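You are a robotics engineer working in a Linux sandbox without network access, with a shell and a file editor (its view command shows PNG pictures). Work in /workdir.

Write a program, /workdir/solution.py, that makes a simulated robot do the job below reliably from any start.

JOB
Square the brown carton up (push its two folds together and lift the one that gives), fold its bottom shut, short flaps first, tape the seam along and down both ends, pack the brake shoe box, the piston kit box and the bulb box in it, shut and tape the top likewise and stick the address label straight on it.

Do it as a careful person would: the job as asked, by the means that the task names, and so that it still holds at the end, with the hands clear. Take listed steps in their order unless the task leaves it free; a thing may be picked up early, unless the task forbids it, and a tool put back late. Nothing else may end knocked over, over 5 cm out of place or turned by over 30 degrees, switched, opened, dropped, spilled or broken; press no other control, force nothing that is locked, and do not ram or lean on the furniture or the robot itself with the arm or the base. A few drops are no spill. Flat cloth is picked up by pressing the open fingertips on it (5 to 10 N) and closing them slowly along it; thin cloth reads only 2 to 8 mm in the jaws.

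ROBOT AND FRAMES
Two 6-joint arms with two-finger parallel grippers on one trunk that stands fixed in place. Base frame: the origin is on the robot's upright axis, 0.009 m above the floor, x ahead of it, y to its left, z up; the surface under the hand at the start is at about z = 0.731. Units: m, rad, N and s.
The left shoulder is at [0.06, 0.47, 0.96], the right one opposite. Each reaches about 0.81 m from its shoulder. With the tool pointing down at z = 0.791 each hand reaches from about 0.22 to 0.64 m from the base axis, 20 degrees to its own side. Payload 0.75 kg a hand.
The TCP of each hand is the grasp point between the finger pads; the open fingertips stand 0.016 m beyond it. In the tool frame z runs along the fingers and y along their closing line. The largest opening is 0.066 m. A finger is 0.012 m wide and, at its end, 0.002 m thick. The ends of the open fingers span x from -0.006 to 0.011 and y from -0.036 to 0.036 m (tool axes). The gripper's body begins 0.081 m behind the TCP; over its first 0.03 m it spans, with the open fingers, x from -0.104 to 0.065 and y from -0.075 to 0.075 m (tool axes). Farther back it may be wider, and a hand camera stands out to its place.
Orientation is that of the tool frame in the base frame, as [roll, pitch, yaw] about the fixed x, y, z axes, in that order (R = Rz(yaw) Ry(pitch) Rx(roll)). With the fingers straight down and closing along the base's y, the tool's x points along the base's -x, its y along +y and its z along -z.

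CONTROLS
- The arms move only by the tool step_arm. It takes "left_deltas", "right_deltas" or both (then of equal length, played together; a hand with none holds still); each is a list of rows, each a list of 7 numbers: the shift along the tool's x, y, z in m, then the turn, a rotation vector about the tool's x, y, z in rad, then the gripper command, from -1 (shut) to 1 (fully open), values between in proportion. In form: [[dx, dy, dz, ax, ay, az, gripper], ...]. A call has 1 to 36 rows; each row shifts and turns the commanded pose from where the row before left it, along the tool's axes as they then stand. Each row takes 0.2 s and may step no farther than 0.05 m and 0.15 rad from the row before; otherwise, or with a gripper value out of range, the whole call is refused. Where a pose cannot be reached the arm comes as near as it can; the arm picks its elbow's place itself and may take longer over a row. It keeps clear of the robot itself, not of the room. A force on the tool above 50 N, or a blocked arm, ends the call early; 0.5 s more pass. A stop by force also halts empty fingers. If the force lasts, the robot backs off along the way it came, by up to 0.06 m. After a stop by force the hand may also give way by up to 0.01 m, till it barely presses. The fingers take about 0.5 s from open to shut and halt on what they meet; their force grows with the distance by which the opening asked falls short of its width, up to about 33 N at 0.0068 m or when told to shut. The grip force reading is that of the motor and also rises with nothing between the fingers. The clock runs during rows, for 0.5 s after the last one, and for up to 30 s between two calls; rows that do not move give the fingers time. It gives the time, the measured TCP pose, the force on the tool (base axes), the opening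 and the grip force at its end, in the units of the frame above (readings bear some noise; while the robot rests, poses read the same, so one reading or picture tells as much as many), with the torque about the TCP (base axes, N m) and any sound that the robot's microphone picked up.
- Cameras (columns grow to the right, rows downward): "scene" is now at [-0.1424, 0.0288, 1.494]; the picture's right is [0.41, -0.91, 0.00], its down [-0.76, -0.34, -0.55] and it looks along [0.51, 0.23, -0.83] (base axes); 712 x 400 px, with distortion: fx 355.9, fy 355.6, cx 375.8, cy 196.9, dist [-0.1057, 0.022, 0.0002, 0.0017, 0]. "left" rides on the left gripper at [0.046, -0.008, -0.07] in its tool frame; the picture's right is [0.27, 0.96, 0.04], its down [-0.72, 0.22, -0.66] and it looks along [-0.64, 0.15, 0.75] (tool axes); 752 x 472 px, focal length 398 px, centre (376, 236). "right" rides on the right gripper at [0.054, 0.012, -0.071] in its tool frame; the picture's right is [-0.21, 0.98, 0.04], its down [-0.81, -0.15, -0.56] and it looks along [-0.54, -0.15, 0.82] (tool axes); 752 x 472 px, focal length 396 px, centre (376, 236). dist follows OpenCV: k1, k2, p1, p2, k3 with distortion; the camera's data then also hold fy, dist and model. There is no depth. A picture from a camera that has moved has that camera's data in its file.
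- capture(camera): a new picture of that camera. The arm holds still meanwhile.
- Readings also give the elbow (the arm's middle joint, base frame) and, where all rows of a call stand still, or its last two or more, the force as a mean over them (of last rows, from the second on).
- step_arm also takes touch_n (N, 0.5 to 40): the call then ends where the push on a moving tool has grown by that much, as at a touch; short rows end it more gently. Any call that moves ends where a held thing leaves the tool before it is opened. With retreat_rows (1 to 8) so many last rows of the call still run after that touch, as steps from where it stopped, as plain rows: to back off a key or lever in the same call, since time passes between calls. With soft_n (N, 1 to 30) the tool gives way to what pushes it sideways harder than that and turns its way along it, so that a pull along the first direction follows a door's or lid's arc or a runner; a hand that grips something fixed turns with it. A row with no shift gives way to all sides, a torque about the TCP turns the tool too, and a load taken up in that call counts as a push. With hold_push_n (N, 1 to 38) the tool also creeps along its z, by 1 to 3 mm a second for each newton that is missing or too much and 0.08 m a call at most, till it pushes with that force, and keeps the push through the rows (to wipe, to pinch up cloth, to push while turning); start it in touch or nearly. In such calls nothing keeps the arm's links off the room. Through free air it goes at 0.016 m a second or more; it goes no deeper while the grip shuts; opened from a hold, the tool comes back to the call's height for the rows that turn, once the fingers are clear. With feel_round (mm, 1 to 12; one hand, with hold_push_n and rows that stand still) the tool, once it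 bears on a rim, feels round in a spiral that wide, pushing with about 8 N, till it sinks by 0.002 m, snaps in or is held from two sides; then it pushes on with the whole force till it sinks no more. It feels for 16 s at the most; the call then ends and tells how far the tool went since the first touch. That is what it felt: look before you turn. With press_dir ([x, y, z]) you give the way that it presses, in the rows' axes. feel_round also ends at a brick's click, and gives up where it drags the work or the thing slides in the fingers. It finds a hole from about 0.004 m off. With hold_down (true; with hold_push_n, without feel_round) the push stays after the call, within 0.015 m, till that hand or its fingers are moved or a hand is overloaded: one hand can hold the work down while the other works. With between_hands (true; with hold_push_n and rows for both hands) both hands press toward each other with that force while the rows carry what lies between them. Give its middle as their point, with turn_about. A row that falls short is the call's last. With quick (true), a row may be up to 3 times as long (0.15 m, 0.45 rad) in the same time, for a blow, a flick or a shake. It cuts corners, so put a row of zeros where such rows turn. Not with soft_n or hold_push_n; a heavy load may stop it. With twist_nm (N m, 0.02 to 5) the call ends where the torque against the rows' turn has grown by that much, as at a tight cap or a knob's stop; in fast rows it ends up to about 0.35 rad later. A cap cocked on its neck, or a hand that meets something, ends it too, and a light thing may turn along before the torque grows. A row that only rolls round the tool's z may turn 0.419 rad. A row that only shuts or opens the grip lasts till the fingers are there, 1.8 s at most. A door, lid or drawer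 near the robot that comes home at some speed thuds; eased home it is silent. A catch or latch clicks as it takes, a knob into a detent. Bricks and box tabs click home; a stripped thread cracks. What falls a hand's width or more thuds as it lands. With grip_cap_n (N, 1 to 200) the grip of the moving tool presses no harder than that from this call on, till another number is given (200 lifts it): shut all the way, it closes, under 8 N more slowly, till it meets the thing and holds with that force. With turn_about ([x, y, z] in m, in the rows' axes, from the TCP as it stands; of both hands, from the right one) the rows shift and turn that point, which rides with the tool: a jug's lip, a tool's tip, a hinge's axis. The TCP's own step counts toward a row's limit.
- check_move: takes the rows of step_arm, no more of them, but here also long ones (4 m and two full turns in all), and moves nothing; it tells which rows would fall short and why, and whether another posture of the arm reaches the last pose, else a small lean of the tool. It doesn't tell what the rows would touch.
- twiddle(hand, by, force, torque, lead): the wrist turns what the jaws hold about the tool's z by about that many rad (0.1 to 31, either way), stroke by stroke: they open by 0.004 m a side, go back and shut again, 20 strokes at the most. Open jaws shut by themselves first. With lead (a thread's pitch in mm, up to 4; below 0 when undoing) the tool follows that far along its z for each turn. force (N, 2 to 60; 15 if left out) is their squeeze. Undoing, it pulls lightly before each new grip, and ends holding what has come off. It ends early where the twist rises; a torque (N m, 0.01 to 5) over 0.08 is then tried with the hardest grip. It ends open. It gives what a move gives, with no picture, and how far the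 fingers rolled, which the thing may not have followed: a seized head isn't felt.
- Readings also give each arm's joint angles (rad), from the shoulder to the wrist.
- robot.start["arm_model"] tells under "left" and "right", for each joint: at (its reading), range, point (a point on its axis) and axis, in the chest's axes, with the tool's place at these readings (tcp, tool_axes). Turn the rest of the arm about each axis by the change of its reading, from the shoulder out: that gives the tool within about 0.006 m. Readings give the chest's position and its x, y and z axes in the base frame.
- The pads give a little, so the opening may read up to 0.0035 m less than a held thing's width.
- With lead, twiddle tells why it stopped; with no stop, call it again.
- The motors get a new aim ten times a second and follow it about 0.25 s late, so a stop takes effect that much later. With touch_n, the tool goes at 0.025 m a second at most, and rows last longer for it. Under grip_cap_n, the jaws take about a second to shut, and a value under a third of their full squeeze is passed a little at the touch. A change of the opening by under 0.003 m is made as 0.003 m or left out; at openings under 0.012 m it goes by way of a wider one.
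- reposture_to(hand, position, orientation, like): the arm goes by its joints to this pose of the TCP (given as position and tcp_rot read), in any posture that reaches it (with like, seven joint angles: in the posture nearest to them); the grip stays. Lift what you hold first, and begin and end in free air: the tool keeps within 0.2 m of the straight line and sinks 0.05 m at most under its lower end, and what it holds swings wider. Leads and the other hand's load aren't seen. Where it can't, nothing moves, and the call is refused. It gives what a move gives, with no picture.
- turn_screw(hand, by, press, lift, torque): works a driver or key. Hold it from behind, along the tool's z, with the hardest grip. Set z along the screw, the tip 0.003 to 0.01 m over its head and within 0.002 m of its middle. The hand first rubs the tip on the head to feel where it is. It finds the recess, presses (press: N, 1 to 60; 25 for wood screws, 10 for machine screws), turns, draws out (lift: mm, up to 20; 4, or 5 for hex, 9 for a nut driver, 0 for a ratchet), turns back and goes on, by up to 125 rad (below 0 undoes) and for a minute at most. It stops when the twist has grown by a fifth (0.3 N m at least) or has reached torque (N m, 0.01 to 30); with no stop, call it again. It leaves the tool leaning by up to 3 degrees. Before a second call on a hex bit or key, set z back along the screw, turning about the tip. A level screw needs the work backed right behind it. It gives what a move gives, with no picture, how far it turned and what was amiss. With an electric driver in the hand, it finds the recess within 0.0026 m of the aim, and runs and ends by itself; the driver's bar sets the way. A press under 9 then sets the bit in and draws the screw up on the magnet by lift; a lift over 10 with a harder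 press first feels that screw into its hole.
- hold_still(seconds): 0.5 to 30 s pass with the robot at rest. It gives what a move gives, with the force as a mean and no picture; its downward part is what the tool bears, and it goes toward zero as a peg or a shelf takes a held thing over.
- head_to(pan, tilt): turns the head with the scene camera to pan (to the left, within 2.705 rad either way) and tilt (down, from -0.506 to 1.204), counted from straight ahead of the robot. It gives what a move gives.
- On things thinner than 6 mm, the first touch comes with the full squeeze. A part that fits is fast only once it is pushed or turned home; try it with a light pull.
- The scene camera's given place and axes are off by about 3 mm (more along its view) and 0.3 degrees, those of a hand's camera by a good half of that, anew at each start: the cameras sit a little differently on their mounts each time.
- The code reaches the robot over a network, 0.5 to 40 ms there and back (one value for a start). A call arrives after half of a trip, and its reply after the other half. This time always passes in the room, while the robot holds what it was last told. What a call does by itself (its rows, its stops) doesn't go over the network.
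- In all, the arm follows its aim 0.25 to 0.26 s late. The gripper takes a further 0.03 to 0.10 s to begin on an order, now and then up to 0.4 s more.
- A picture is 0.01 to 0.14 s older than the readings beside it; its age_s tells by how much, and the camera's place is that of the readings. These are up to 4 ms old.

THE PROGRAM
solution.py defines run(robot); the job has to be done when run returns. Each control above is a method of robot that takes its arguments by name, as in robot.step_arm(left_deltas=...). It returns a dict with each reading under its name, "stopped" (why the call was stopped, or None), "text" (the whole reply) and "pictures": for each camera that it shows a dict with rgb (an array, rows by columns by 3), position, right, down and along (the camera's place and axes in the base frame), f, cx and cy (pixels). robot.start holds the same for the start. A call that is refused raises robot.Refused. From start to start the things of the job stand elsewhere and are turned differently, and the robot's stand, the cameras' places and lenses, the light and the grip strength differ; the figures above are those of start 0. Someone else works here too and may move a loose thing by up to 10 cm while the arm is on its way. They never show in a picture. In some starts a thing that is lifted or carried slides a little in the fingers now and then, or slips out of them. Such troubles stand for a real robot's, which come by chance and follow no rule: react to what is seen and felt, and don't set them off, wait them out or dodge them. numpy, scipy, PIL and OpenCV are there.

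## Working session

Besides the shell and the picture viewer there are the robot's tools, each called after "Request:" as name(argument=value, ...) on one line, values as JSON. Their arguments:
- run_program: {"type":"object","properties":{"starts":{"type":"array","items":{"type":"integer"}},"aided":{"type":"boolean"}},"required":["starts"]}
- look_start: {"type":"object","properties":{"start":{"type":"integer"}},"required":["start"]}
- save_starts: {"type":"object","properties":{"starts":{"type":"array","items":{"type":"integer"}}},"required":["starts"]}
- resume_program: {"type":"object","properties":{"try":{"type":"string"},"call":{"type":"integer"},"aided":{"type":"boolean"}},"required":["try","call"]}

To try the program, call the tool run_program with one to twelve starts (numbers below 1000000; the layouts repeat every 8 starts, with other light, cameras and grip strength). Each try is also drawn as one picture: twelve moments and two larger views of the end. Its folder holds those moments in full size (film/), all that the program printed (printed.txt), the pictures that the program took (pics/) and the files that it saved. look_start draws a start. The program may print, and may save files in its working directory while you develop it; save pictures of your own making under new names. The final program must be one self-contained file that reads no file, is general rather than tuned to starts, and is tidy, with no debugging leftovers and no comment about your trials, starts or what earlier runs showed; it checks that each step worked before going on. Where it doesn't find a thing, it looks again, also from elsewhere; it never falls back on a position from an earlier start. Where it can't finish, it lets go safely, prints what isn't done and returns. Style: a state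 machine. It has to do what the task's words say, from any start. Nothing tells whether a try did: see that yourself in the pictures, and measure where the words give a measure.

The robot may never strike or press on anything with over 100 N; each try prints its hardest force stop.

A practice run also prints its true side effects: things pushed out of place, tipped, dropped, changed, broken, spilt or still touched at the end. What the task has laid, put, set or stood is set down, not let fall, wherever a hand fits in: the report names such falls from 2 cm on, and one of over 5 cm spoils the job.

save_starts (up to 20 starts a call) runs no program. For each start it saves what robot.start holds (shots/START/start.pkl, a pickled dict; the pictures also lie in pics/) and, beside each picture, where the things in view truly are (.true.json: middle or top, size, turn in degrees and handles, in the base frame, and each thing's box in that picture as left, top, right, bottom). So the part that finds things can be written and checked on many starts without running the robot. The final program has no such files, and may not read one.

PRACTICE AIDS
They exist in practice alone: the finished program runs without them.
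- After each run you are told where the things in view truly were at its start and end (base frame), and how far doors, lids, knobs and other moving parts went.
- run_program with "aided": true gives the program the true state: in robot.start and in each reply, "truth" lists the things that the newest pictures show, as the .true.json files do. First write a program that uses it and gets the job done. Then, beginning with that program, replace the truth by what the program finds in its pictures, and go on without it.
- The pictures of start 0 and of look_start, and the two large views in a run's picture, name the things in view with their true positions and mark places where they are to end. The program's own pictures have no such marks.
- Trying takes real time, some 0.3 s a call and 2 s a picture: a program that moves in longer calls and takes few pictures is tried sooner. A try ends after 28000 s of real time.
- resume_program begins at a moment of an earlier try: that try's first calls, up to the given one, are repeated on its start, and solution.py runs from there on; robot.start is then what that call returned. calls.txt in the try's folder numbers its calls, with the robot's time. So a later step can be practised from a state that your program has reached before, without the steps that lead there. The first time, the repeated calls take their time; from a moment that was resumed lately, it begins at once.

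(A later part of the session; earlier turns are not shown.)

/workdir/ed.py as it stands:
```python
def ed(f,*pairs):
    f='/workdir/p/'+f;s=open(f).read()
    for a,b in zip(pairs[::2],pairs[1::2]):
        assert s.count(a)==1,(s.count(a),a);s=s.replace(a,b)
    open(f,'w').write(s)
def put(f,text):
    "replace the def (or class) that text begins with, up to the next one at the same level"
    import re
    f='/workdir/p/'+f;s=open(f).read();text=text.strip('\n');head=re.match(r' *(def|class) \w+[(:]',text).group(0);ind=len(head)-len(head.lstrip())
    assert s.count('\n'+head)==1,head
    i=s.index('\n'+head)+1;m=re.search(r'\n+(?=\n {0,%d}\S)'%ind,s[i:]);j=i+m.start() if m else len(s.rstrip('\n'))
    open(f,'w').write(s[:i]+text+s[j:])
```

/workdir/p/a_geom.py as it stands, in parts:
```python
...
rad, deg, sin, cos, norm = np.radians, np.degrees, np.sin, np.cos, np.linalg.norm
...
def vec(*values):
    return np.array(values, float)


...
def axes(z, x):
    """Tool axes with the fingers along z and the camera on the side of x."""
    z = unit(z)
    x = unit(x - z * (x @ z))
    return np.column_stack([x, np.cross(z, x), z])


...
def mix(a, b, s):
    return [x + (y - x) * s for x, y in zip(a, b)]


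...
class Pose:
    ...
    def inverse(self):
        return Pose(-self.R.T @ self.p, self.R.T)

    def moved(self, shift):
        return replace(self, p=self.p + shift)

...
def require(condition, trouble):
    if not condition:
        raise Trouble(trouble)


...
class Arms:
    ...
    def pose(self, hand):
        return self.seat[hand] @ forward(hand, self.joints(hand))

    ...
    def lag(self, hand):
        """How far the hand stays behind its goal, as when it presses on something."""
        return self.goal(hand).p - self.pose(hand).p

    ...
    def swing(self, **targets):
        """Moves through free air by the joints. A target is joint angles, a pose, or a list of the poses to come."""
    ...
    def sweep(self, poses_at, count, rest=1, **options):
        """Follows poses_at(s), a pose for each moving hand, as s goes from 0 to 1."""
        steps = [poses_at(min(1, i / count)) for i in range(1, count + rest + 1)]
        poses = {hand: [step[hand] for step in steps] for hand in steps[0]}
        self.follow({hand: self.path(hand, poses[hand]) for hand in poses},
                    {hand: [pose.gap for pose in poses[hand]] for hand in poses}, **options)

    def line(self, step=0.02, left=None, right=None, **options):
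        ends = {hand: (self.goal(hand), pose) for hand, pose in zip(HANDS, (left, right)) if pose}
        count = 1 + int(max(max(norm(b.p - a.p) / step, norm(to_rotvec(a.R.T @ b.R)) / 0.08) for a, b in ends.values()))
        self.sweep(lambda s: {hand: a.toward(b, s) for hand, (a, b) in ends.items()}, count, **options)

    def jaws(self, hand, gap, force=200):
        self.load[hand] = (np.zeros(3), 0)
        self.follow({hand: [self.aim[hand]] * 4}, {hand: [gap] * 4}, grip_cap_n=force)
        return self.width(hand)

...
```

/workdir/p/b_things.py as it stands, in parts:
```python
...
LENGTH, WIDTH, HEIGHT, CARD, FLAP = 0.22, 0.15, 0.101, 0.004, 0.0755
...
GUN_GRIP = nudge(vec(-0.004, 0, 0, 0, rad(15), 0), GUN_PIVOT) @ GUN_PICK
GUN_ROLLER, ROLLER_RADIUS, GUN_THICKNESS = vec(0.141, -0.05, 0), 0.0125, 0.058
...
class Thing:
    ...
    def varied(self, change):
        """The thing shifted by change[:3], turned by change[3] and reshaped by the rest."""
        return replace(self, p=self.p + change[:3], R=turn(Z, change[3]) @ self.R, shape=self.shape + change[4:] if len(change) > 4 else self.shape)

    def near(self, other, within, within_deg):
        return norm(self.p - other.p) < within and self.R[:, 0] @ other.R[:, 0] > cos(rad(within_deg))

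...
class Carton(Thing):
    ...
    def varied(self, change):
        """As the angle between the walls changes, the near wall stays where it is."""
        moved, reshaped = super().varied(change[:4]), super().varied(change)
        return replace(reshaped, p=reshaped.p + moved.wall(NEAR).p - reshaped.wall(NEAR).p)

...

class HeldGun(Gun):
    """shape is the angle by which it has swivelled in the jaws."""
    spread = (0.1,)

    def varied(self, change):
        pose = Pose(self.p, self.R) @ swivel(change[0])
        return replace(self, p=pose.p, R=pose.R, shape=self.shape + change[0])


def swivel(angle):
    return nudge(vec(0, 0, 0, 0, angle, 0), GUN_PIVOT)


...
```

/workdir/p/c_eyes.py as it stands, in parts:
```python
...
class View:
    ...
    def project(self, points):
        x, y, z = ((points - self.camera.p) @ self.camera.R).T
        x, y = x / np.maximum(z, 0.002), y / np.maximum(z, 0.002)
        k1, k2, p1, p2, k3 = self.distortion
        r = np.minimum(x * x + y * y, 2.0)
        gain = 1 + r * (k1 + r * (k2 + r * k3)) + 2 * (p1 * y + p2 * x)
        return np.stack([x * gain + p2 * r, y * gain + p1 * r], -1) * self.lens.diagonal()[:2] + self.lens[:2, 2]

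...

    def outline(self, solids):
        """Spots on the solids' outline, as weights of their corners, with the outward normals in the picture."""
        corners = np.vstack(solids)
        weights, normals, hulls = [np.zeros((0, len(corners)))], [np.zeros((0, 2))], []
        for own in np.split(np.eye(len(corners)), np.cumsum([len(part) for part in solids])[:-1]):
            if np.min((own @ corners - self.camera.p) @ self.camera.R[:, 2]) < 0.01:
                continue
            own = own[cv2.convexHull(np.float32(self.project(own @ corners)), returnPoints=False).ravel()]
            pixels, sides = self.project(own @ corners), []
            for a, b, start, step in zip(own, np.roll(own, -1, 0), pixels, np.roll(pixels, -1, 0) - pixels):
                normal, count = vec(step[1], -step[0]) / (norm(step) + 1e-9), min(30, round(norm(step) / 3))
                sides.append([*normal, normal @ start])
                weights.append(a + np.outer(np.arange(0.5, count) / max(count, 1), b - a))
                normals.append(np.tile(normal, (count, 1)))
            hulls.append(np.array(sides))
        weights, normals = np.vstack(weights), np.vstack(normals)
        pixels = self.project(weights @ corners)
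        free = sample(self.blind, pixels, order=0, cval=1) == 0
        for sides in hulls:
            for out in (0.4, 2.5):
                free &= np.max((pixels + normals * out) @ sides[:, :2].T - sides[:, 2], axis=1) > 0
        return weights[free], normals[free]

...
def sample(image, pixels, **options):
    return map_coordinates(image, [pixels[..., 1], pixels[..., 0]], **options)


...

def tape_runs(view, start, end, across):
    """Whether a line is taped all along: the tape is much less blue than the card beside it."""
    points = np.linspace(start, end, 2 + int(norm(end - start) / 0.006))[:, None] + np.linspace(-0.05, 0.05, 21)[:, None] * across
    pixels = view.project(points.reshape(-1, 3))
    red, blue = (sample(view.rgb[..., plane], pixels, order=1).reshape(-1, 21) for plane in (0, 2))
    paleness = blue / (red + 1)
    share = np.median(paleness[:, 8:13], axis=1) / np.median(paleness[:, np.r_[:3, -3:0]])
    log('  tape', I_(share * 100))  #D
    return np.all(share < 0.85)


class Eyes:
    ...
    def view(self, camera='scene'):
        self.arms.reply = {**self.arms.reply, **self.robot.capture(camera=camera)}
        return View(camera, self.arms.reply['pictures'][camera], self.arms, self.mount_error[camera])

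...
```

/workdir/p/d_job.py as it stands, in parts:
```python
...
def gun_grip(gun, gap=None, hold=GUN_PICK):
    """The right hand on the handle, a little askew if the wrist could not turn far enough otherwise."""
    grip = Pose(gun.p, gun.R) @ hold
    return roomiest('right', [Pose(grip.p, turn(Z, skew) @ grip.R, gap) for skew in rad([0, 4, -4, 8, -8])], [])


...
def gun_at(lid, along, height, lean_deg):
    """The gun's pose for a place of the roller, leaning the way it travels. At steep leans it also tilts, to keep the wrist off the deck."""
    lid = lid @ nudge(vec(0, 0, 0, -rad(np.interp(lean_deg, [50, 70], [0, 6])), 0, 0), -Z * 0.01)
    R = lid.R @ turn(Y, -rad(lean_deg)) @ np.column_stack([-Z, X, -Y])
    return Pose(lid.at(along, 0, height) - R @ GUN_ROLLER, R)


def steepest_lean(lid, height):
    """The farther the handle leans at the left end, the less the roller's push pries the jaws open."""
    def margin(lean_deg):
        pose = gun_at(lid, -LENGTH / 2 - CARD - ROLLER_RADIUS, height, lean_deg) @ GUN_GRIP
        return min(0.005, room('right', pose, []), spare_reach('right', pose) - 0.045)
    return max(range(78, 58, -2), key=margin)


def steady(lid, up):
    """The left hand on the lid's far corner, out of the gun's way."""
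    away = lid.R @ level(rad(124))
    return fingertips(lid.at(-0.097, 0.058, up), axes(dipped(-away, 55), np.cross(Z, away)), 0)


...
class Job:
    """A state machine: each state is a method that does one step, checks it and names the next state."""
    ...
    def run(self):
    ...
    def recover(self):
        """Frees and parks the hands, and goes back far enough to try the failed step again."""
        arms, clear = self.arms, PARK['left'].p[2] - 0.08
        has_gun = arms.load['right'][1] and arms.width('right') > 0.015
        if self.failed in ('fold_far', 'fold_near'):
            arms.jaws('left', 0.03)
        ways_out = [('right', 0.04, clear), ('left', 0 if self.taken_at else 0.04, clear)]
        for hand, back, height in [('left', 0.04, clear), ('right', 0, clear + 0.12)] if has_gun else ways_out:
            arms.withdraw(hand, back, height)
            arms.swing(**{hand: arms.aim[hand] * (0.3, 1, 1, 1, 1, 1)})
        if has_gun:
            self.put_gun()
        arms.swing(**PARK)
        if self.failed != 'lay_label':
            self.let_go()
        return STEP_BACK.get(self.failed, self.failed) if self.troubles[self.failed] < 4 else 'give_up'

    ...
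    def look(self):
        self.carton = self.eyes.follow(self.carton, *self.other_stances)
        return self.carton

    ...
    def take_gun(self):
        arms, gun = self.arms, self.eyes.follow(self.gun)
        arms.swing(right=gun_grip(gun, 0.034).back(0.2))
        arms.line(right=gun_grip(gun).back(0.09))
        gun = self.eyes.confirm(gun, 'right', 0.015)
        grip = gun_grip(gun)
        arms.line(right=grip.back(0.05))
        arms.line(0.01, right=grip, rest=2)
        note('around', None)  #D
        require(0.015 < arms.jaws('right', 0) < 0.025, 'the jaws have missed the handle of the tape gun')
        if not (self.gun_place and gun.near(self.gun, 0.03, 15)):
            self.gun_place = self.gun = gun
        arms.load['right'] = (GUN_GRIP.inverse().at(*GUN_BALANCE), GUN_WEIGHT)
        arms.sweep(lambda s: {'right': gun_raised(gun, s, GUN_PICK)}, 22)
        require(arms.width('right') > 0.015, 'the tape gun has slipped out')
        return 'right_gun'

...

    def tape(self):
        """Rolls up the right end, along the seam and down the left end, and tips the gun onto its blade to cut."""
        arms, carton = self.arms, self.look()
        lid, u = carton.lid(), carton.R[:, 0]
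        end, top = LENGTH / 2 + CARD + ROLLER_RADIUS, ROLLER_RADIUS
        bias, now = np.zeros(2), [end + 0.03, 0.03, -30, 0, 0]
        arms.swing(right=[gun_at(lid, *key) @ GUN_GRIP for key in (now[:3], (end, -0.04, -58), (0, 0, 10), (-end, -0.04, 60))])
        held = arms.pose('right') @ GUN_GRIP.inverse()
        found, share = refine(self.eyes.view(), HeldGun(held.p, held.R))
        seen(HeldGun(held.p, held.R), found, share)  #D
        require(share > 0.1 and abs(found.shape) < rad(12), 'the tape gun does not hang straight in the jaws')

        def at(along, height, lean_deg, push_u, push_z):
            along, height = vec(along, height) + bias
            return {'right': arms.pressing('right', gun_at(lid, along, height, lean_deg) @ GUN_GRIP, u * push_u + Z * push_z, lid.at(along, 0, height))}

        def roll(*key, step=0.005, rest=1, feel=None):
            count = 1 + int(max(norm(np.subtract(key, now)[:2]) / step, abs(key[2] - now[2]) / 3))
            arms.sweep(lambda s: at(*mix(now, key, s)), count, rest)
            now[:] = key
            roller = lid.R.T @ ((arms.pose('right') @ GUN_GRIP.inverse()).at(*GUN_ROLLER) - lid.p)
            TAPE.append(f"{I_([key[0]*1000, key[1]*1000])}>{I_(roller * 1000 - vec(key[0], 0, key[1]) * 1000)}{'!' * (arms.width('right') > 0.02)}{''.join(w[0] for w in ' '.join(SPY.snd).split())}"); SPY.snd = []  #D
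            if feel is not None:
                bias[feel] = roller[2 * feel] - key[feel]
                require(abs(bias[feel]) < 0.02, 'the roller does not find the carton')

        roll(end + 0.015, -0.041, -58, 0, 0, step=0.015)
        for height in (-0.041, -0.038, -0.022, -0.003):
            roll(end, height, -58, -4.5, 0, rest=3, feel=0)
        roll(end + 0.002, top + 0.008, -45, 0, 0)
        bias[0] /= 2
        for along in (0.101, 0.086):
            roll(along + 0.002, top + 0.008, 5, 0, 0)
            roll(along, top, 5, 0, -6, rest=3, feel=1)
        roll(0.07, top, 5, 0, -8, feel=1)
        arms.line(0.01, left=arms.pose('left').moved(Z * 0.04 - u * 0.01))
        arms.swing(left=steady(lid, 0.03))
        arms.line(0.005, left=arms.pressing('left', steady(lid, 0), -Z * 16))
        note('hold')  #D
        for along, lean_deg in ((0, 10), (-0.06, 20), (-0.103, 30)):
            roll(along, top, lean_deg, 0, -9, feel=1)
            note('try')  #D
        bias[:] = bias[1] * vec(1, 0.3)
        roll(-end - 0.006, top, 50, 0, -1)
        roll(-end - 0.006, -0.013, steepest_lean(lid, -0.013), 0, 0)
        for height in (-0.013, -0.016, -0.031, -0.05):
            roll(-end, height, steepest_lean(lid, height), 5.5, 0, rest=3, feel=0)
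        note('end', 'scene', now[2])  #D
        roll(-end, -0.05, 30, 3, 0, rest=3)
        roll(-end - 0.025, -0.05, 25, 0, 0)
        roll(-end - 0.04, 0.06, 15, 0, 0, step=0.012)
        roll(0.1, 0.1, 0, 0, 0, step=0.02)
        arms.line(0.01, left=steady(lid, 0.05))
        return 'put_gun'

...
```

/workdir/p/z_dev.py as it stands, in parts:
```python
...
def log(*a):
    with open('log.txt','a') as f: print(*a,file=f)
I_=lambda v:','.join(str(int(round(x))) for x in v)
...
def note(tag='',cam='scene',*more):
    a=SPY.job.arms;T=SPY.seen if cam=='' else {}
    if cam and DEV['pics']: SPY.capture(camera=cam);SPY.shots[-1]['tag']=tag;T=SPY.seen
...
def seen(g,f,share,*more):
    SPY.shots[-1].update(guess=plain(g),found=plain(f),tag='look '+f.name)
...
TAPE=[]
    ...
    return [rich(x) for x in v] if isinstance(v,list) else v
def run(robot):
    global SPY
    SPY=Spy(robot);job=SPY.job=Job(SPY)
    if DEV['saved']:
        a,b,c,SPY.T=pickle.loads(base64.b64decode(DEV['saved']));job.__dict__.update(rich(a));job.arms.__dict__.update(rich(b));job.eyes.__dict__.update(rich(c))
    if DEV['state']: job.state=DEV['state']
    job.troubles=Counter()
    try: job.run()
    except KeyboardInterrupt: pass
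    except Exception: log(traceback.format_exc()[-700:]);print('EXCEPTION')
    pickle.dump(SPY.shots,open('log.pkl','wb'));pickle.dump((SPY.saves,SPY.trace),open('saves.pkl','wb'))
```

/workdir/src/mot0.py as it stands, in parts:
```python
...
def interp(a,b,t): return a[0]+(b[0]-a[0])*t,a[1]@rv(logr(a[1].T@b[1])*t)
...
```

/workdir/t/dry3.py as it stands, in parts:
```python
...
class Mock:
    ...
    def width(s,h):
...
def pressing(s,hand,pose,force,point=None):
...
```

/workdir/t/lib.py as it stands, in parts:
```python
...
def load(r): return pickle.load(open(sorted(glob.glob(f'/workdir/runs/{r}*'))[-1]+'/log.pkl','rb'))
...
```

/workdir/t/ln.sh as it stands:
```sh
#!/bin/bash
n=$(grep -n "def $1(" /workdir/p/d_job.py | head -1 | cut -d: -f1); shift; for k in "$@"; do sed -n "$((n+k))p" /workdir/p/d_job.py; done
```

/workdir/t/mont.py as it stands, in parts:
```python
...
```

```bash
cd /workdir && cat t/gw.py; cat t/h.py; for r in 106_start25 107_start25 107_start27 107_start29 109_start27; do echo $r; python3 t/gw.py $r; done; grep -h "try\|hold " runs/109_start27/log.txt | cut -c1-250
```

```text
exec(open('/workdir/t/h.py').read())
for r in sorted(sum((glob.glob(f'/workdir/runs/{a}*') for a in sys.argv[1:]),[])):
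    T={}
    for i,s in enumerate(shots(r)):
        now={t['name']:t for t in s['truth'] or []};T.update(now)
        if s['tag'] in('ready','hold','end','try') and 'red tape gun' in now:
            g=now['red tape gun'];j=rich(s['job']);c=j['carton'];w=level(rad(T['brown carton']['yaw']+90))
            mid=vec(*T['brown carton inside']['top']);C,H=vec(*g['centre']),vec(*g['handles'][0])
            P=rich(s['seat'])['right']@forward('right',np.delete(s['r']['right_joint angles'],2)+s['off']['right'])@GUN_GRIP.inverse()
            print(r[-11:],i,s['tag'],'true h,c,roller',I_(vec((H-mid)@w,(C-mid)@w,(C+(C-H)*1.45-mid)@w)*1000),'think',I_(vec(*[(P.at(*x)-c.p)@c.R[:,1] for x in((-.088,-.017,0),(0,0,0),GUN_ROLLER)])*1000),'carton',I_([(mid-c.p)@w*1000]),'c uz err',I_(((C-mid)-(P.p-c.p))@c.R[:,[0,2]]*1000),{k:g[k] for k in('yaw','tilt')},round(deg(heading(c.R[:,0]))))

import sys,types,pickle,glob,json,time,os,numpy as np
m=types.ModuleType('sol');sys.modules['sol']=m
exec(compile(''.join(open(f).read() for f in sorted(glob.glob('/workdir/p/*.py'))),'s','exec'),m.__dict__);from sol import *
sys.path.insert(0,'/workdir/t');from mont import mont
class Fake:
    def __init__(s,r): s.start=r
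def rundir(r): return sorted(glob.glob('/workdir/runs/'+r+'*'))[-1]
def shots(r): return pickle.load(open((r if '/' in r else rundir(r))+'/log.pkl','rb'))
from scipy.optimize import least_squares
def mkview(l,off=None,err=None,seat=None):
    a=Arms(Fake(l['r']));p=dict(l['pic'])
    if p['rgb'].ndim==1: p['rgb']=cv2.imdecode(p['rgb'],1)
    off=l.get('off') if off is None else off;err=l.get('err') if err is None else err
    if off: a.offset=off
    a.seat=seat or rich(l.get('seat')) or a.seat
    v=View(l['cam'],p,a,err[l['cam']] if err else np.zeros(6));v.raw=p['rgb'];return v
def draw(v,*things,crop=None,s=1,reach=3):
    im=v.raw[...,::-1].copy();im[v.blind>0]=im[v.blind>0]*0.7+np.array([50,0,0]);im=cv2.resize(im,None,fx=s,fy=s,interpolation=cv2.INTER_CUBIC if s>1 else cv2.INTER_AREA)
    for t in things:
        W,N=v.outline(t.solids())
        for p in v.project(W@np.vstack(t.solids())): cv2.circle(im,tuple(np.int32((p+.5)*s)),1,(0,0,255),-1)
        for p in v.edges(t,reach).pixels: cv2.circle(im,tuple(np.int32((p+.5)*s)),1,(0,255,0),-1)
    if crop:
        c=np.int32(v.project(things[0].p)*s);w,h=np.int32(np.array(crop)*s);im=cv2.getRectSubPix(im,(int(w),int(h)),(float(c[0]),float(c[1])))
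    return im
def flat_truth(T):
    T={t['name'].replace('brown carton ',''):t for t in T} if isinstance(T,list) else T
    u=level(rad(T['brown carton']['yaw']));u*=-np.sign(u[1]);R=np.column_stack([u,Z,np.cross(u,Z)])
    return Carton(vec(*T['brown carton']['centre'])+R@(level(rad(2))*0.075+Y*0.002),R,rad([2,0,0,0,0,0]))
def diff(a,b,per=np.pi): return f"d({I_((a.p-b.p)*1000)}) {deg(wrap(heading(a.R[:,0])-heading(b.R[:,0]),per)):.1f}"
def final(r,i=-1):
    sv,tr=pickle.load(open(rundir(r)+'/saves.pkl','rb'));a,b,c,T=pickle.loads(sv[i][2]);return rich(a),rich(b),rich(c),T
def cal76(n):
    "views, carton, and truth moved into the calibrated frame"
    off,err,seat,c=pickle.load(open('/workdir/t/cal76.pkl','rb'))[n];c=rich(c);L=shots(f'076_start{n}');V=[mkview(l,off,err,rich(seat)) for l in L];T=final(f'076_start{n}')[3]
    for v,l in zip(V,L): v.tag=l['tag']
    T={**json.load(open('/workdir/t/extra.json'))[str(n)],**T};t=flat_truth(T);G=Pose(c.p,c.R)@Pose(t.p,t.R).inverse()
    return V,c,{k:G@Pose(vec(*x['centre']),turn(Z,rad(x['yaw']))) for k,x in T.items() if x.get('yaw') is not None and 'centre' in x},T
def wire(v,solids,im=None,col=(0,255,0)):
    im=v.raw[...,::-1].copy() if im is None else im
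    for s in solids: cv2.polylines(im,[cv2.convexHull(np.int32(v.project(s)*16))],True,col,1,cv2.LINE_AA,4)
    return im
def cut(im,c,w,h,s=1): return cv2.resize(cv2.getRectSubPix(im,(w,h),tuple(map(float,c))),None,fx=s,fy=s,interpolation=cv2.INTER_CUBIC)
def grid(ims,n): ims=ims+[ims[0]*0]*(-len(ims)%n);cv2.imwrite('/workdir/t/a.png',np.vstack([np.hstack(ims[i:i+n]) for i in range(0,len(ims),n)]))
def gauge(L):
    "map from the true frame into the calibrated one, for a run that began with the survey"
    i=[i for i,l in enumerate(L) if l['tag']=='look carton'][0];c=rich(L[i]['job'])['carton'];t=flat_truth([t for l in L[:i+1] for t in l['truth']])
    return Pose(c.p,c.R)@Pose(t.p,t.R).inverse()
106_start25
106_start25 7 hold true h,c,roller -7,-9,-12 think 4,-18,-55 carton 5 c uz err -1,-48 {'yaw': -68.0, 'tilt': 90} -62
106_start25 8 end true h,c,roller -14,-17,-22 think 3,-20,-56 carton 6 c uz err -1,-59 {'yaw': -63.0, 'tilt': 93} -62
107_start25
107_start25 71 hold true h,c,roller -8,-7,-6 think -1,-1,-1 carton 4 c uz err 2,-42 {'yaw': -55.0, 'tilt': 90} -56
107_start25 72 end true h,c,roller -10,-19,-31 think 4,4,-5 carton 6 c uz err -7,-50 {'yaw': -62.0, 'tilt': 87} -56
107_start25 160 hold true h,c,roller 48,50,52 think 0,0,1 carton -53 c uz err 89,29 {'yaw': -57.0, 'tilt': 90} -61
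107_start25 161 end true h,c,roller 58,52,43 think 6,5,-3 carton -51 c uz err 83,19 {'yaw': -64.0, 'tilt': 82} -61
107_start27
107_start27 71 hold true h,c,roller -8,-9,-10 think 1,1,2 carton -6 c uz err 1,-48 {'yaw': -69.0, 'tilt': 90} -63
107_start27 72 end true h,c,roller 17,2,-21 think 6,5,-4 carton 8 c uz err -9,-55 {'yaw': -67.0, 'tilt': 89} -63
107_start29
107_start29 69 hold true h,c,roller -3,-5,-6 think 1,1,1 carton 2 c uz err 2,-46 {'yaw': -61.0, 'tilt': 90} -58
107_start29 70 end true h,c,roller -6,-10,-14 think 5,4,-4 carton 2 c uz err 0,-53 {'yaw': -61.0, 'tilt': 88} -58
107_start29 158 hold true h,c,roller -2,-3,-3 think 0,1,1 carton -1 c uz err 2,48 {'yaw': -63.0, 'tilt': 90} -62
107_start29 159 end true h,c,roller 7,-2,-14 think 7,5,-4 carton 0 c uz err -4,39 {'yaw': -67.0, 'tilt': 88} -62
109_start27
109_start27 2 hold true h,c,roller 1,0,-1 think 10,10,11 carton -6 c uz err 0,-48 {'yaw': -66.0, 'tilt': 90} -63
109_start27 3 try true h,c,roller -1,-2,-5 think 10,10,11 carton -5 c uz err 0,-48 {'yaw': -68.0, 'tilt': 90} -63
109_start27 4 try true h,c,roller -3,-6,-9 think 11,10,9 carton -5 c uz err -1,-48 {'yaw': -68.0, 'tilt': 90} -63
109_start27 5 try true h,c,roller -4,-8,-14 think 11,9,7 carton -5 c uz err 0,-46 {'yaw': -68.0, 'tilt': 89} -63
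  [2] hold l(398,29,925) lag(0,4,-29) F(3,4,30) w0 r(432,-165,1148) lag(0,2,-13) F(-2,-5,5) w18 | sq90 bb90 bf90 bl90 br90 tf2 bro(298,-133,859)-64/90 droop-1
  [3] try r(393,-86,1148) lag(-1,3,-16) F(-3,-8,5) w18 | sq90 bb90 bf90 bl90 br90 tf2 bro(299,-133,859)-64/90 droop-1
  [4] try r(348,2,1142) lag(0,2,-15) F(-1,-8,6) w18 | sq90 bb90 bf90 bl90 br90 tf2 bro(299,-133,859)-64/90 droop-1
  [5] try r(312,74,1128) lag(0,2,-15) F(-1,-10,5) w19 | sq90 bb90 bf90 bl90 br90 tf2 bro(299,-133,859)-64/90 droop-2
```

```bash
cd /workdir && cat t/v.py; cat runs/108_start27/log.txt | cut -c1-200; python3 t/v.py -r 108 -cam left -n 2 -s 0.8
```

```text
# view shots of the newest (or given) run: v.py [run] sel crop scale cols
import sys,glob,pickle,os,cv2,numpy as np,argparse
sys.path.insert(0,'/workdir/t')
from mont import mont
ap=argparse.ArgumentParser();ap.add_argument('-r');ap.add_argument('-i');ap.add_argument('-c');ap.add_argument('-s',type=float,default=1);ap.add_argument('-n',type=int,default=3);ap.add_argument('-l',action='store_true');ap.add_argument('-cam')
a=ap.parse_args()
run=sorted(glob.glob('/workdir/runs/*'+(a.r or '')+'*'),key=os.path.getmtime)[-1]
if a.l and os.path.exists(run+'/log.txt'): print(open(run+'/log.txt').read())
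L=list(enumerate(pickle.load(open(run+'/log.pkl','rb'))))
if a.cam: L=[l for l in L if l[1]['cam'] in a.cam]
if a.i: L=eval(f'L[{a.i}]') if ':' in a.i else [L[int(i)] for i in a.i.split(',')]
ims=[];size=None
for k,l in L:
    im=l['pic']['rgb'];im=(cv2.imdecode(im,1) if im.ndim==1 else im)[...,::-1].copy()
    if a.c:
        x,y,w,h=map(int,a.c.split(','))
        if l['cam']=='scene': im=im[y:y+h,x:x+w]
        size=(int(w*a.s),int(h*a.s))
    s=a.s if size is None else min(size[0]/im.shape[1],size[1]/im.shape[0])
    im=cv2.resize(im,None,fx=s,fy=s,interpolation=cv2.INTER_CUBIC if s>1 else cv2.INTER_AREA)
    for c,t in(((0,0,0),3),((0,255,255),1)): cv2.putText(im,f"{k} c{l.get('n')} {l['tag']}",(3,14),0,0.45,c,t)
    ims.append(im)
mont(ims,'/workdir/t/a.png',a.n)
== 0 exp call 204 t=370
  [0] look carto(374,-100,857,-63) by(0,0,0) 89,90,89,97,90,5 0.93 | sq90 bb90 bf90 bl90 br90 tf2 bro(299,-134,859)-64/90 droop1
  [1] ready r(518,-358,1115) lag(1,1,-1) F(10,1,-6) w18 | sq90 bb90 bf90 bl90 br90 bro(299,-134,859)-64/90 droop1
  [2] ready | sq90 bb90 bf90 bl90 br90 bro(299,-134,859)-64/90 droop1
  [3] ready r(528,-374,1041) lag(-1,1,2) F(1,1,2) w18 | sq90 bb90 bf90 bl90 br90 bro(299,-134,859)-64/90 droop1
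  [4] ready | sq90 bb90 bf90 bl90 br90 bro(299,-134,859)-64/90 droop1
e "solution.py", line 986, in run
    checkpoint(self)  #D
    ~~~~~~~~~~^^^^^^
  File "solution.py", line 1681, in checkpoint
    SPY.saves.append((job.state,SPY.n,pickle.dumps((plain(d),plain({k:v for k,v in job.arms.__dict__.items() if k not in('robot','reply')}),plain({k:v for k,v in job.eyes.__dict__.items() if k not in(
                                      ~~~~~~~~~~~~^^^^^^^^^^^^^^^^^^^^^^^^^^^^^^^^^^^^^^^^^^^^^^^^^^^^^^^^^^^^^^^^^^^^^^^^^^^^^^^^^^^^^^^^^^^^^^^^^^^^^^^^^^^^^^^^^^^^^^^^^^^^^^^^^^^^^^^^^^^^^^^^^^^^^^
AttributeError: Can't get local object 'exp.<locals>.shifted'
```

View /workdir/t/a.png

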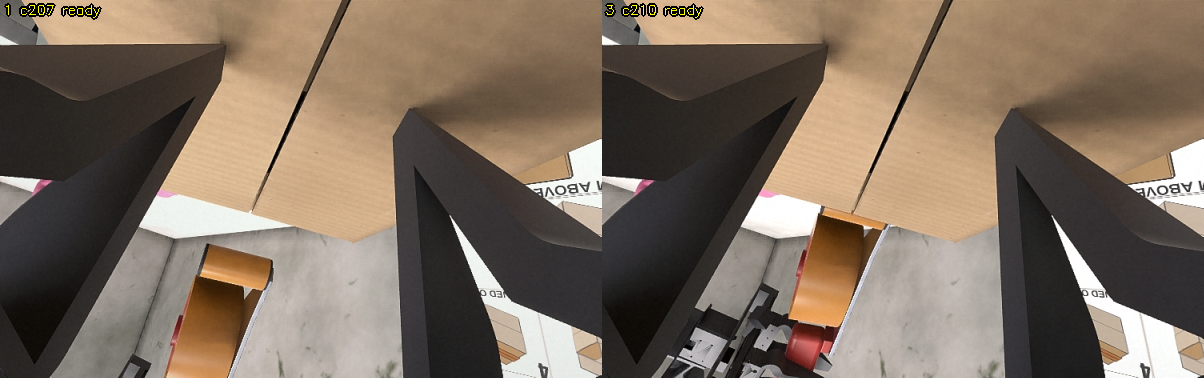

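```bash
cd /workdir && cat ed.py && cat > /tmp/e.py <<'EOF'
from ed import *
ed('c_eyes.py','''def tape_runs(view, start, end, across):
    """Whether a line is taped all along: the tape is much less blue than the card beside it."""
    points = np.linspace(start, end, 2 + int(norm(end - start) / 0.006))[:, None] + np.linspace(-0.05, 0.05, 21)[:, None] * across
    pixels = view.project(points.reshape(-1, 3))
    red, blue = (sample(view.rgb[..., plane], pixels, order=1).reshape(-1, 21) for plane in (0, 2))
    paleness = blue / (red + 1)
''','''def roller_aside(view, middle, axis):
    """How far to the side of its place the roller is seen, by the tape that runs over it; None if it is not seen."""
    face = middle + ROLLER_RADIUS * axes(axis, view.camera.p - middle)[:, 0]
    paleness = np.minimum(view.paleness(face + np.outer(np.arange(-54, 55) / 1000, axis)), 0.55)
    contrast = np.convolve(paleness, np.r_[[0.1] * 5, [-1 / 49] * 49, [0.1] * 5], 'valid')
    log('  aside', contrast.argmax() - 25, round(contrast.max(), 2))  #D
    return (contrast.argmax() - 25) / 1000 if contrast.max() > 0.12 else None


def tape_runs(view, start, end, across):
    """Whether a line is taped all along."""
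    paleness = view.paleness(np.linspace(start, end, 2 + int(norm(end - start) / 0.006))[:, None] + np.outer(np.linspace(-0.05, 0.05, 21), across))
''','''    def outline(self, solids):''','''    def paleness(self, points):
        """The blue that is seen at points, over the red; the tape has much less of it than the card."""
        pixels = self.project(points.reshape(-1, 3))
        red, blue = (sample(self.rgb[..., plane], pixels, order=1).reshape(points.shape[:-1]) for plane in (0, 2))
        return (blue + 1) / (red + 1)

    def outline(self, solids):''')
put('d_job.py','''    def tape(self):
        """Rolls up the right end, along the seam and down the left end, and tips the gun onto its blade to cut."""
        arms, lid = self.arms, self.look().lid()
        u, w = lid.R[:, 0], lid.R[:, 1]
        end, top = LENGTH / 2 + CARD + ROLLER_RADIUS, ROLLER_RADIUS
        bias, now = np.zeros(3), [end + 0.03, 0.03, -30, 0, 0]

        def at(along, height, lean_deg, push_u, push_z):
            seam = lid.moved(lid.R @ bias)
            return {'right': arms.pressing('right', gun_at(seam, along, height, lean_deg) @ GUN_GRIP, u * push_u + Z * push_z, seam.at(along, 0, height))}

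        def roller():
            return (lid.inverse() @ arms.pose('right') @ GUN_GRIP.inverse()).at(*GUN_ROLLER)

        def roll(*key, step=0.005, rest=1, feel=None):
            count = 1 + int(max(norm(np.subtract(key, now)[:2]) / step, abs(key[2] - now[2]) / 3))
            arms.sweep(lambda s: at(*mix(now, key, s)), count, rest)
            now[:] = key
            TAPE.append(f"{I_([key[0]*1000, key[1]*1000])}>{I_(roller() * 1000 - vec(key[0], 0, key[1]) * 1000)}{'!' * (arms.width('right') > 0.02)}{''.join(w[0] for w in ' '.join(SPY.snd).split())}"); SPY.snd = []  #D
            if feel is not None:
                bias[feel] = np.clip((roller() - vec(key[0], 0, key[1]))[feel], -0.013, 0.013)

        def aside():
            return roller_aside(self.eyes.view('left'), lid.at(now[0], 0, now[1]), w)

        def steer():
            bias[1] -= np.clip(aside() or 0, -0.008, 0.008)

        arms.swing(right=[gun_at(lid, *key) @ GUN_GRIP for key in (now[:3], (end, -0.04, -58), (0, 0, 10), (-end, -0.04, 60))])
        miss = aside()
        require(miss is not None and abs(miss) < 0.022, 'the tape gun does not hang straight in the jaws')
        bias[1] = -miss
        roll(end + 0.015, -0.041, -58, 0, 0, step=0.015)
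        for height in (-0.041, -0.038, -0.022, -0.003):
            roll(end, height, -58, -4.5, 0, rest=3, feel=0)
        roll(end + 0.002, top + 0.008, -45, 0, 0)
        bias[0] /= 2
        for along in (0.101, 0.086):
            roll(along + 0.002, top + 0.008, 5, 0, 0)
            roll(along, top, 5, 0, -6, rest=3, feel=2)
            steer()
        roll(0.07, top, 5, 0, -8, feel=2)
        aside()  #D
        arms.line(0.01, left=arms.pose('left').moved(Z * 0.04 - u * 0.01))
        arms.swing(left=steady(lid, 0.03))
        arms.line(0.005, left=arms.pressing('left', steady(lid, 0), -Z * 16))
        note('hold')  #D
        for along, lean_deg in ((0.015, 10), (-0.04, 18), (-0.103, 30)):
            steer()
            roll(along, top, lean_deg, 0, -9, feel=2)
            note('try')  #D
        aside()  #D
        bias[:] = bias[2], bias[1], 0.3 * bias[2]
        roll(-end - 0.006, top, 50, 0, -1)
        arms.line(0.005, left=arms.pressing('left', steady(lid, 0), -Z * 22))
        roll(-end - 0.006, -0.013, steepest_lean(lid, -0.013), 0, 0)
        for height in (-0.013, -0.016, -0.031, -0.05):
            roll(-end, height, steepest_lean(lid, height), 5.5, 0, rest=3, feel=0)
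        note('end', 'scene', now[2])  #D
        roll(-end, -0.05, 30, 3, 0, rest=3)
        roll(-end - 0.025, -0.05, 25, 0, 0)
        roll(-end - 0.04, 0.06, 15, 0, 0, step=0.012)
        roll(0.1, 0.1, 0, 0, 0, step=0.02)
        arms.line(0.01, left=steady(lid, 0.05))
        return 'put_gun'
''')
ed('d_job.py',"0, 0), -Z * 0.01)\n    R = lid.R","0, 0), -Z * 0.035)\n    R = lid.R","lid.at(-0.097, 0.058, up)","lid.at(-0.085, 0.056, up)")
s=open('p/b_things.py').read();a=s.index('class HeldGun');b=s.index('def swivel');open('p/b_things.py','w').write(s[:a]+s[b:])
EOF
python3 - < /tmp/e.py; grep -h "hold l(\|end " runs/107_start2[579]/log.txt | cut -c1-220; OPENBLAS_NUM_THREADS=1 python3 t/pl.py 2>&1 | tail -20
```

```text
def ed(f,*pairs):
    f='/workdir/p/'+f;s=open(f).read()
    for a,b in zip(pairs[::2],pairs[1::2]):
        assert s.count(a)==1,(s.count(a),a);s=s.replace(a,b)
    open(f,'w').write(s)
def put(f,text):
    "replace the def (or class) that text begins with, up to the next one at the same level"
    import re
    f='/workdir/p/'+f;s=open(f).read();text=text.strip('\n');head=re.match(r' *(def|class) \w+[(:]',text).group(0);ind=len(head)-len(head.lstrip())
    assert s.count('\n'+head)==1,head
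    i=s.index('\n'+head)+1;m=re.search(r'\n+(?=\n {0,%d}\S)'%ind,s[i:]);j=i+m.start() if m else len(s.rstrip('\n'))
    open(f,'w').write(s[:i]+text+s[j:])
  [71] hold l(407,25,942) lag(-3,5,-29) F(4,0,28) w0 r(459,-160,1160) lag(2,3,-14) F(-4,-5,4) w18 | sq90 bb90 bf90 bl90 tf2 bro(340,-134,875)-56/90 droop1
  [72] end r(237,178,949) lag(11,-4,0) F(-3,8,0) w19 | sq89 bb90 bf90 bl90 tf2 bro(342,-136,875)-56/90 droop-4 78
  [160] hold l(439,33,867) lag(-3,6,-29) F(4,0,26) w0 r(479,-158,1085) lag(0,2,-13) F(-4,-6,6) w18 | sq89 tb90 tf90 tl90 bro(493,-47,801)-60/90 droop1
  [161] end r(288,197,878) lag(10,-6,-3) F(-2,-2,-1) w19 | sq89 tb90 tf90 tl90 bro(497,-47,801)-59/90 droop-1 78
  [71] hold l(390,24,925) lag(0,6,-29) F(2,2,29) w0 r(424,-168,1148) lag(0,1,-12) F(-4,-4,2) w18 | sq90 bb90 bf90 bl90 tf2 bro(298,-132,859)-64/90 droop-1
  [72] end r(245,195,932) lag(9,-3,1) F(-1,3,0) w19 | sq90 bb90 bf90 bl90 bro(321,-143,860)-57/90 droop-2 78
  [69] hold l(395,31,939) lag(-1,5,-28) F(-4,8,25) w0 r(445,-155,1160) lag(0,1,-13) F(-3,-5,4) w18 | sq87 bb90 bf90 bl90 tf3 bro(325,-132,873)-59/90 droop-1 rip
  [70] end r(230,192,948) lag(12,-5,0) F(-3,8,-1) w19 | sq87 bb90 bf90 bl90 tf2 bro(326,-132,873)-59/90 droop-3 78
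  [158] hold l(411,27,865) lag(-2,6,-28) F(2,2,27) w0 r(448,-164,1084) lag(-1,1,-12) F(-4,-6,6) w19 | sq88 tb90 tf90 tl90 bro(465,-61,799)-62/90 droop-0
  [159] end r(274,177,917) lag(11,-4,-3) F(-1,16,-9) w20 | sq88 tb90 tf90 tl90 bro(466,-62,799)-62/90 droop-3 66
0 bot 415,-90,-66 [74, 78, 78] wr 133,79,945 555 l016 l29 r318 | 0 top 415,-107,-64 [78, 78, 74] wr 137,67,883 548 r216 | 
1 bot 405,-100,-63 [78, 78, 78] wr 115,55,962 528 l219 | 1 top 365,-91,-64 [72, 70, 64] wr 93,68,920 541 r29 | 
2 bot 415,-90,-66 [74, 78, 78] wr 133,79,947 555 l015 l210 r318 | 2 top 415,-107,-64 [78, 78, 74] wr 137,67,885 548 r216 | 
3 bot 415,-90,-66 [74, 78, 78] wr 133,79,947 555 l015 l210 r318 | 3 top 375,-115,-68 [72, 70, 64] wr 117,66,905 542 r26 | 
4 bot 395,-100,-66 [78, 78, 78] wr 113,69,959 542 l217 | 4 top 405,-107,-64 [78, 74, 68] wr 131,59,910 536 | 
5 bot 405,-100,-63 [78, 78, 78] wr 115,55,961 528 l218 | 5 top 395,-99,-64 [78, 72, 68] wr 121,67,912 543 r217 | 
6 bot 405,-100,-66 [78, 78, 78] wr 123,69,949 543 l016 l29 | 6 top 415,-107,-64 [78, 78, 74] wr 137,67,887 547 r217 | 
7 bot 415,-90,-66 [74, 78, 78] wr 133,79,947 555 l015 l210 r318 | 7 top 415,-107,-64 [78, 78, 74] wr 137,67,885 548 r216 | 
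```

```bash
cd /workdir && grep -h "around r" runs/107_start*/log.txt | cut -c1-120; cat > /tmp/e.py <<'EOF'
from ed import *
ed('d_job.py',"steady(lid, 0), -Z * 22)","steady(lid, 0), -Z * 20)",
'''        note('around', None)  #D
        require(0.015 <''','''        note('around', None)  #D
        held_up = -arms.lag('right')[2]
        require(held_up < 0.009, 'the fingers have come down on the tape gun')
        if held_up > 0.002:
            gun = gun.varied(vec(0, 0, held_up, 0))
            arms.line(0.003, right=gun_grip(gun), rest=2)
            note('eased', None)  #D
        require(0.015 <''',
"has_gun = arms.load['right'][1] and arms.width('right') > 0.015","has_gun = arms.gap['right'] == 0 and arms.width('right') > 0.015",
'''        require(0.015 < arms.jaws('right', 0) < 0.025, 'the jaws have missed the handle of the tape gun')
        if not (self.gun_place and gun.near(self.gun, 0.03, 15)):
            self.gun_place = self.gun = gun
''','''        if not (self.gun_place and gun.near(self.gun, 0.03, 15)):
            self.gun_place = self.gun = gun
        require(0.015 < arms.jaws('right', 0) < 0.025, 'the jaws have missed the handle of the tape gun')
''')
s=open('p/d_job.py').read().rstrip('\n')+'\n\n\ndef run(robot):\n    Job(robot).run()\n';open('p/d_job.py','w').write(s)
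EOF
python3 - < /tmp/e.py; ./mk2 -r 107_start27 -i 11 -stop tip_over
```

```text
   around r(424,-413,765) lag(1,-2,-2) F(-1,-1,11) w34 |
   around r(427,-459,765) lag(0,0,-2) F(2,-1,11) w34 |
   around r(445,-358,749) lag(1,0,-3) F(-9,-3,12) w34 |
   around r(450,-390,750) lag(1,-2,-4) F(-9,-2,9) w34 |
   around r(426,-481,764) lag(-1,1,-3) F(-1,0,10) w34 |
   around r(429,-486,764) lag(0,1,-3) F(-2,0,10) w34 |
   around r(342,-456,753) lag(1,-1,-5) F(-10,0,25) w34 |
resume 107_start27 call 204 tape
```

Request:
resume_program(try="107_start27", call=204, aided=true)

```text
start 27: the program ran to its end; ended at 486 s after 61 calls; force stops 0; side effects: none; picture: runs/110_start27/film.png
truly, at the start (base frame, m): brake shoe box middle [0.302, 0.265, 0.755], turned -77.0 degrees; brown carton inside top [0.383, 0.041, 0.811], turned -87.0 degrees; piston kit box middle [0.388, 0.317, 0.757], turned -77.0 degrees; bulb box middle [0.465, 0.276, 0.753], turned -92.0 degrees; address label middle [0.573, 0.283, 0.808], turned -82.0 degrees; brown carton back bottom flap middle [0.348, -0.111, 0.744], turned to 0.0 degrees (shut 90.0, open 0.0); brown carton front bottom flap middle [0.339, 0.038, 0.735], turned to 0.0 degrees (shut 90.0, open 0.0); brown carton back wall middle [0.436, -0.106, 0.744], turned to 178.0 degrees (shut 90.0, open 0.0); brown carton left bottom flap middle [0.341, 0.074, 0.741], turned to 0.0 degrees (shut 90.0, open 0.0); brown carton left wall middle [0.426, 0.078, 0.741], turned to 2.0 degrees (shut 90.0, open 0.0); brown carton back top flap middle [0.525, -0.101, 0.744], turned to 0.0 degrees (shut 90.0, open 0.0); brown carton front top flap middle [0.517, 0.048, 0.735], turned to 0.0 degrees (shut 90.0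, open 0.0); brown carton left top flap middle [0.511, 0.083, 0.741], turned to 0.0 degrees (shut 90.0, open 0.0); label feeder middle [0.598, 0.287, 0.77], turned -82.0 degrees; carton leaflet middle [0.701, -0.019, 0.866], turned -90.0 degrees
truly, at the end (base frame, m): brown carton middle [0.3, -0.131, 0.859], turned -64.0 degrees; brake shoe box middle [0.302, 0.265, 0.755], turned -77.0 degrees; brown carton inside top [0.369, -0.097, 0.904], turned -64.0 degrees; piston kit box middle [0.388, 0.317, 0.757], turned -77.0 degrees; bulb box middle [0.465, 0.276, 0.753], turned -92.0 degrees; address label middle [0.573, 0.283, 0.808], turned -82.0 degrees; brown carton right bottom flap middle [0.402, -0.163, 0.906], turned to 90.0 degrees (shut 90.0, open 0.0); brown carton front bottom flap middle [0.334, -0.114, 0.91], turned to 90.3 degrees (shut 90.0, open 0.0); brown carton right wall middle [0.419, -0.197, 0.859], turned to 89.8 degrees (shut 90.0, open 0.0); brown carton back bottom flap middle [0.404, -0.08, 0.91], turned to 90.3 degrees (shut 90.0, open 0.0); brown carton left bottom flap middle [0.336, -0.031, 0.906], turned to 90.0 degrees (shut 90.0, open 0.0); brown carton right top flap middle [0.418, -0.197, 0.774], turned to 0.0 degrees (shut 90.0, open 0.0); brown carton back wall middle [0.438, -0.063, 0.859], turned to 90.2 degrees (shut 90.0, open 0.0); brown carton front top flap middle [0.301, -0.13, 0.771], turned to 0.9 degrees (shut 90.0, open 0.0); red tape gun middle [0.507, -0.394, 0.762], turned -6.0 degrees; brown carton left wall middle [0.319, 0.004, 0.859], turned to 89.8 degrees (shut 90.0, open 0.0)
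truly, parts that move: brown carton back bottom flap turns from 90 (shut) to 0 (open) degrees: 0 at the start, 0 to 90.3 on the way, 90.3 at the end; brown carton front bottom flap turns from 90 (shut) to 0 (open) degrees: 0 at the start, 0 to 90.3 on the way, 90.3 at the end; brown carton back wall turns from 90 (shut) to 0 (open) degrees: 178 at the start, 90.2 to 178 on the way, 90.2 at the end; brown carton left bottom flap turns from 90 (shut) to 0 (open) degrees: 0 at the start, 0 to 90 on the way, 90 at the end; brown carton left wall turns from 90 (shut) to 0 (open) degrees: 2 at the start, 2 to 89.8 on the way, 89.8 at the end; brown carton back top flap turns from 90 (shut) to 0 (open) degrees: 0 at the start, -0.6 to 0.7 on the way, 0.7 at the end; brown carton front top flap turns from 90 (shut) to 0 (open) degrees: 0 at the start, 0 to 2.5 on the way, 0.9 at the end; brown carton left top flap turns from 90 (shut) to 0 (open) degrees: 0 at the start, 0 to 0 on the way, -0 at the end
check_tape: the tape does not run along the whole seam and down both ends
```

```bash
cd /workdir && ./LG 110_start27 0 9 600; python3 t/gw.py 110; python3 t/v.py -r 110 -cam left -n 3 -s 0.55
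```

```text
== 0 tape
  [0] look carto(374,-100,857,-63) by(0,0,0) 89,90,89,97,90,5 0.93 | sq90 bb90 bf90 bl90 br90 tf2 bro(299,-134,859)-64/90 droop1
  aside 4 0.25
  aside -4 0.22
  aside -6 0.21
  aside -1 0.21
  [5] hold l(393,12,925) lag(0,5,-30) w0 r(429,-165,1148) lag(1,1,-12) w18 | sq90 bb90 bf90 bl90 br90 tf2 bro(298,-133,859)-64/90 droop-1
  aside -25 0.0
  [7] try r(396,-101,1148) lag(1,3,-15) w18 | sq90 bb90 bf90 bl90 bro(299,-132,859)-64/90 droop-2
  aside -25 0.0
  [9] try r(358,-24,1145) lag(0,2,-16) w18 | sq90 bb90 bf90 bl90 bro(299,-132,859)-64/90 droop-3
  aside -25 0.0
  [11] try r(310,72,1129) lag(-1,2,-15) w19 | sq90 bb90 bf90 bl90 br90 bro(299,-132,859)-64/90 droop-2
  aside -25 0.0
  [13] end l(395,11,925) lag(-2,9,-37) w0 r(246,205,934) lag(12,-5,-1) w19 | sq90 bb90 bf90 bl90 br90 bro(301,-134,859)-64/90 droop-2 78
  roll 142,-41>0,-4,-1 126,-41>0,-3,-2r 126,-38>-2,-5,-2 126,-22>-2,-6,-4 126,-3>-2,-6,-4r 128,20>-2,-3,0r 103,20>-1,-3,-1 101,12>2,-1,4r 88,20>0,1,7 86,12>1,-1,4r 70,12>2,8,3r 15,12>3,6,3r -40,12>4,5,3rr -103,12>4,5,1r -132,12>-2,4,-5 -132,-13>1,8,-3 -126,-13>4,9,-10sr -126,-16>5,8,-12r -126,-31>6,6,-1 -126,-50>6,5,-1 -126,-50>8,6,6 -152,-50>6,6,0 -166,60>7,7,0s 100,100>5,5,0
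== 1 put_gun
== 2 check_tape
  [14] look carto(376,-96,857,-63) by(2,4,0) 89,90,88,97,90,3 0.90 | sq90 bb90 bf90 bl90 br90 bro(300,-131,859)-64/90
  tape 103,102,103,101,88,50,46,46,45,45,46,46,46,46,46,46,46,45,45,46,46,46,46,46,46,47,46,46,46,47,47,46,46,47,47
  tape 102,101,59,57,59
  tape 65,66,67,67,66
  [18] TROUBLE the tape does not run along the whole seam and down both ends | sq90 bb90 bf90 bl90 br90 bro(300,-131,859)-64/90
== 3 recover
110_start27 5 hold true h,c,roller -1,-3,-4 think 7,7,8 carton -6 c uz err 0,-48 {'yaw': -68.0, 'tilt': 90} -63
110_start27 7 try true h,c,roller -4,-7,-11 think 6,6,6 carton -5 c uz err 0,-48 {'yaw': -68.0, 'tilt': 90} -63
110_start27 9 try true h,c,roller -5,-9,-16 think 7,6,5 carton -5 c uz err 0,-48 {'yaw': -69.0, 'tilt': 89} -63
110_start27 11 try true h,c,roller -7,-11,-16 think 8,7,5 carton -5 c uz err 1,-46 {'yaw': -68.0, 'tilt': 90} -63
110_start27 13 end true h,c,roller -6,-7,-10 think 12,12,5 carton -4 c uz err -1,-54 {'yaw': -65.0, 'tilt': 88} -63
```

View /workdir/t/a.png

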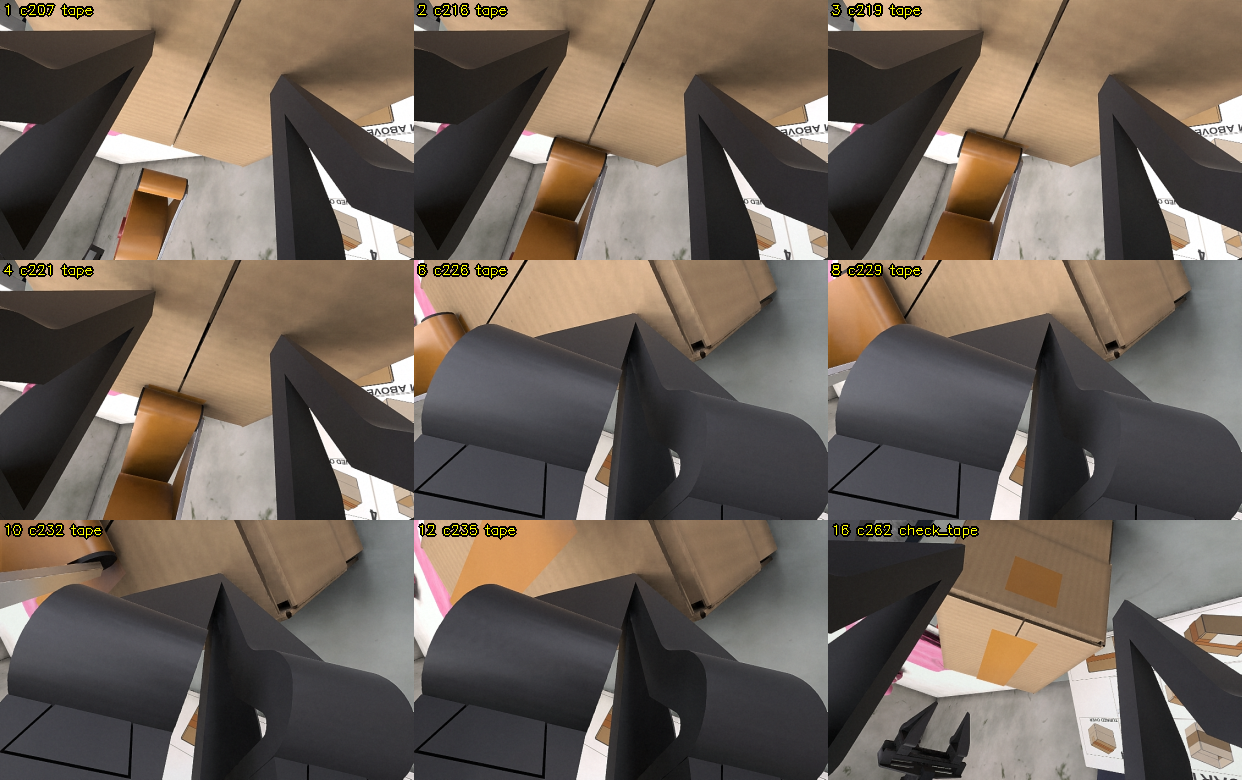

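```bash
cd /workdir && cat > /tmp/e.py <<'EOF'
from ed import *
ed('d_job.py',"np.interp(lean_deg, [50, 70], [0, 6])","np.interp(lean_deg, [-30, 0, 35, 70], [0, -4, -4, 6])")
EOF
python3 - < /tmp/e.py; ./mk2 -r 107_start27 -i 11 -stop put_gun
```

```text
resume 107_start27 call 204 tape
```

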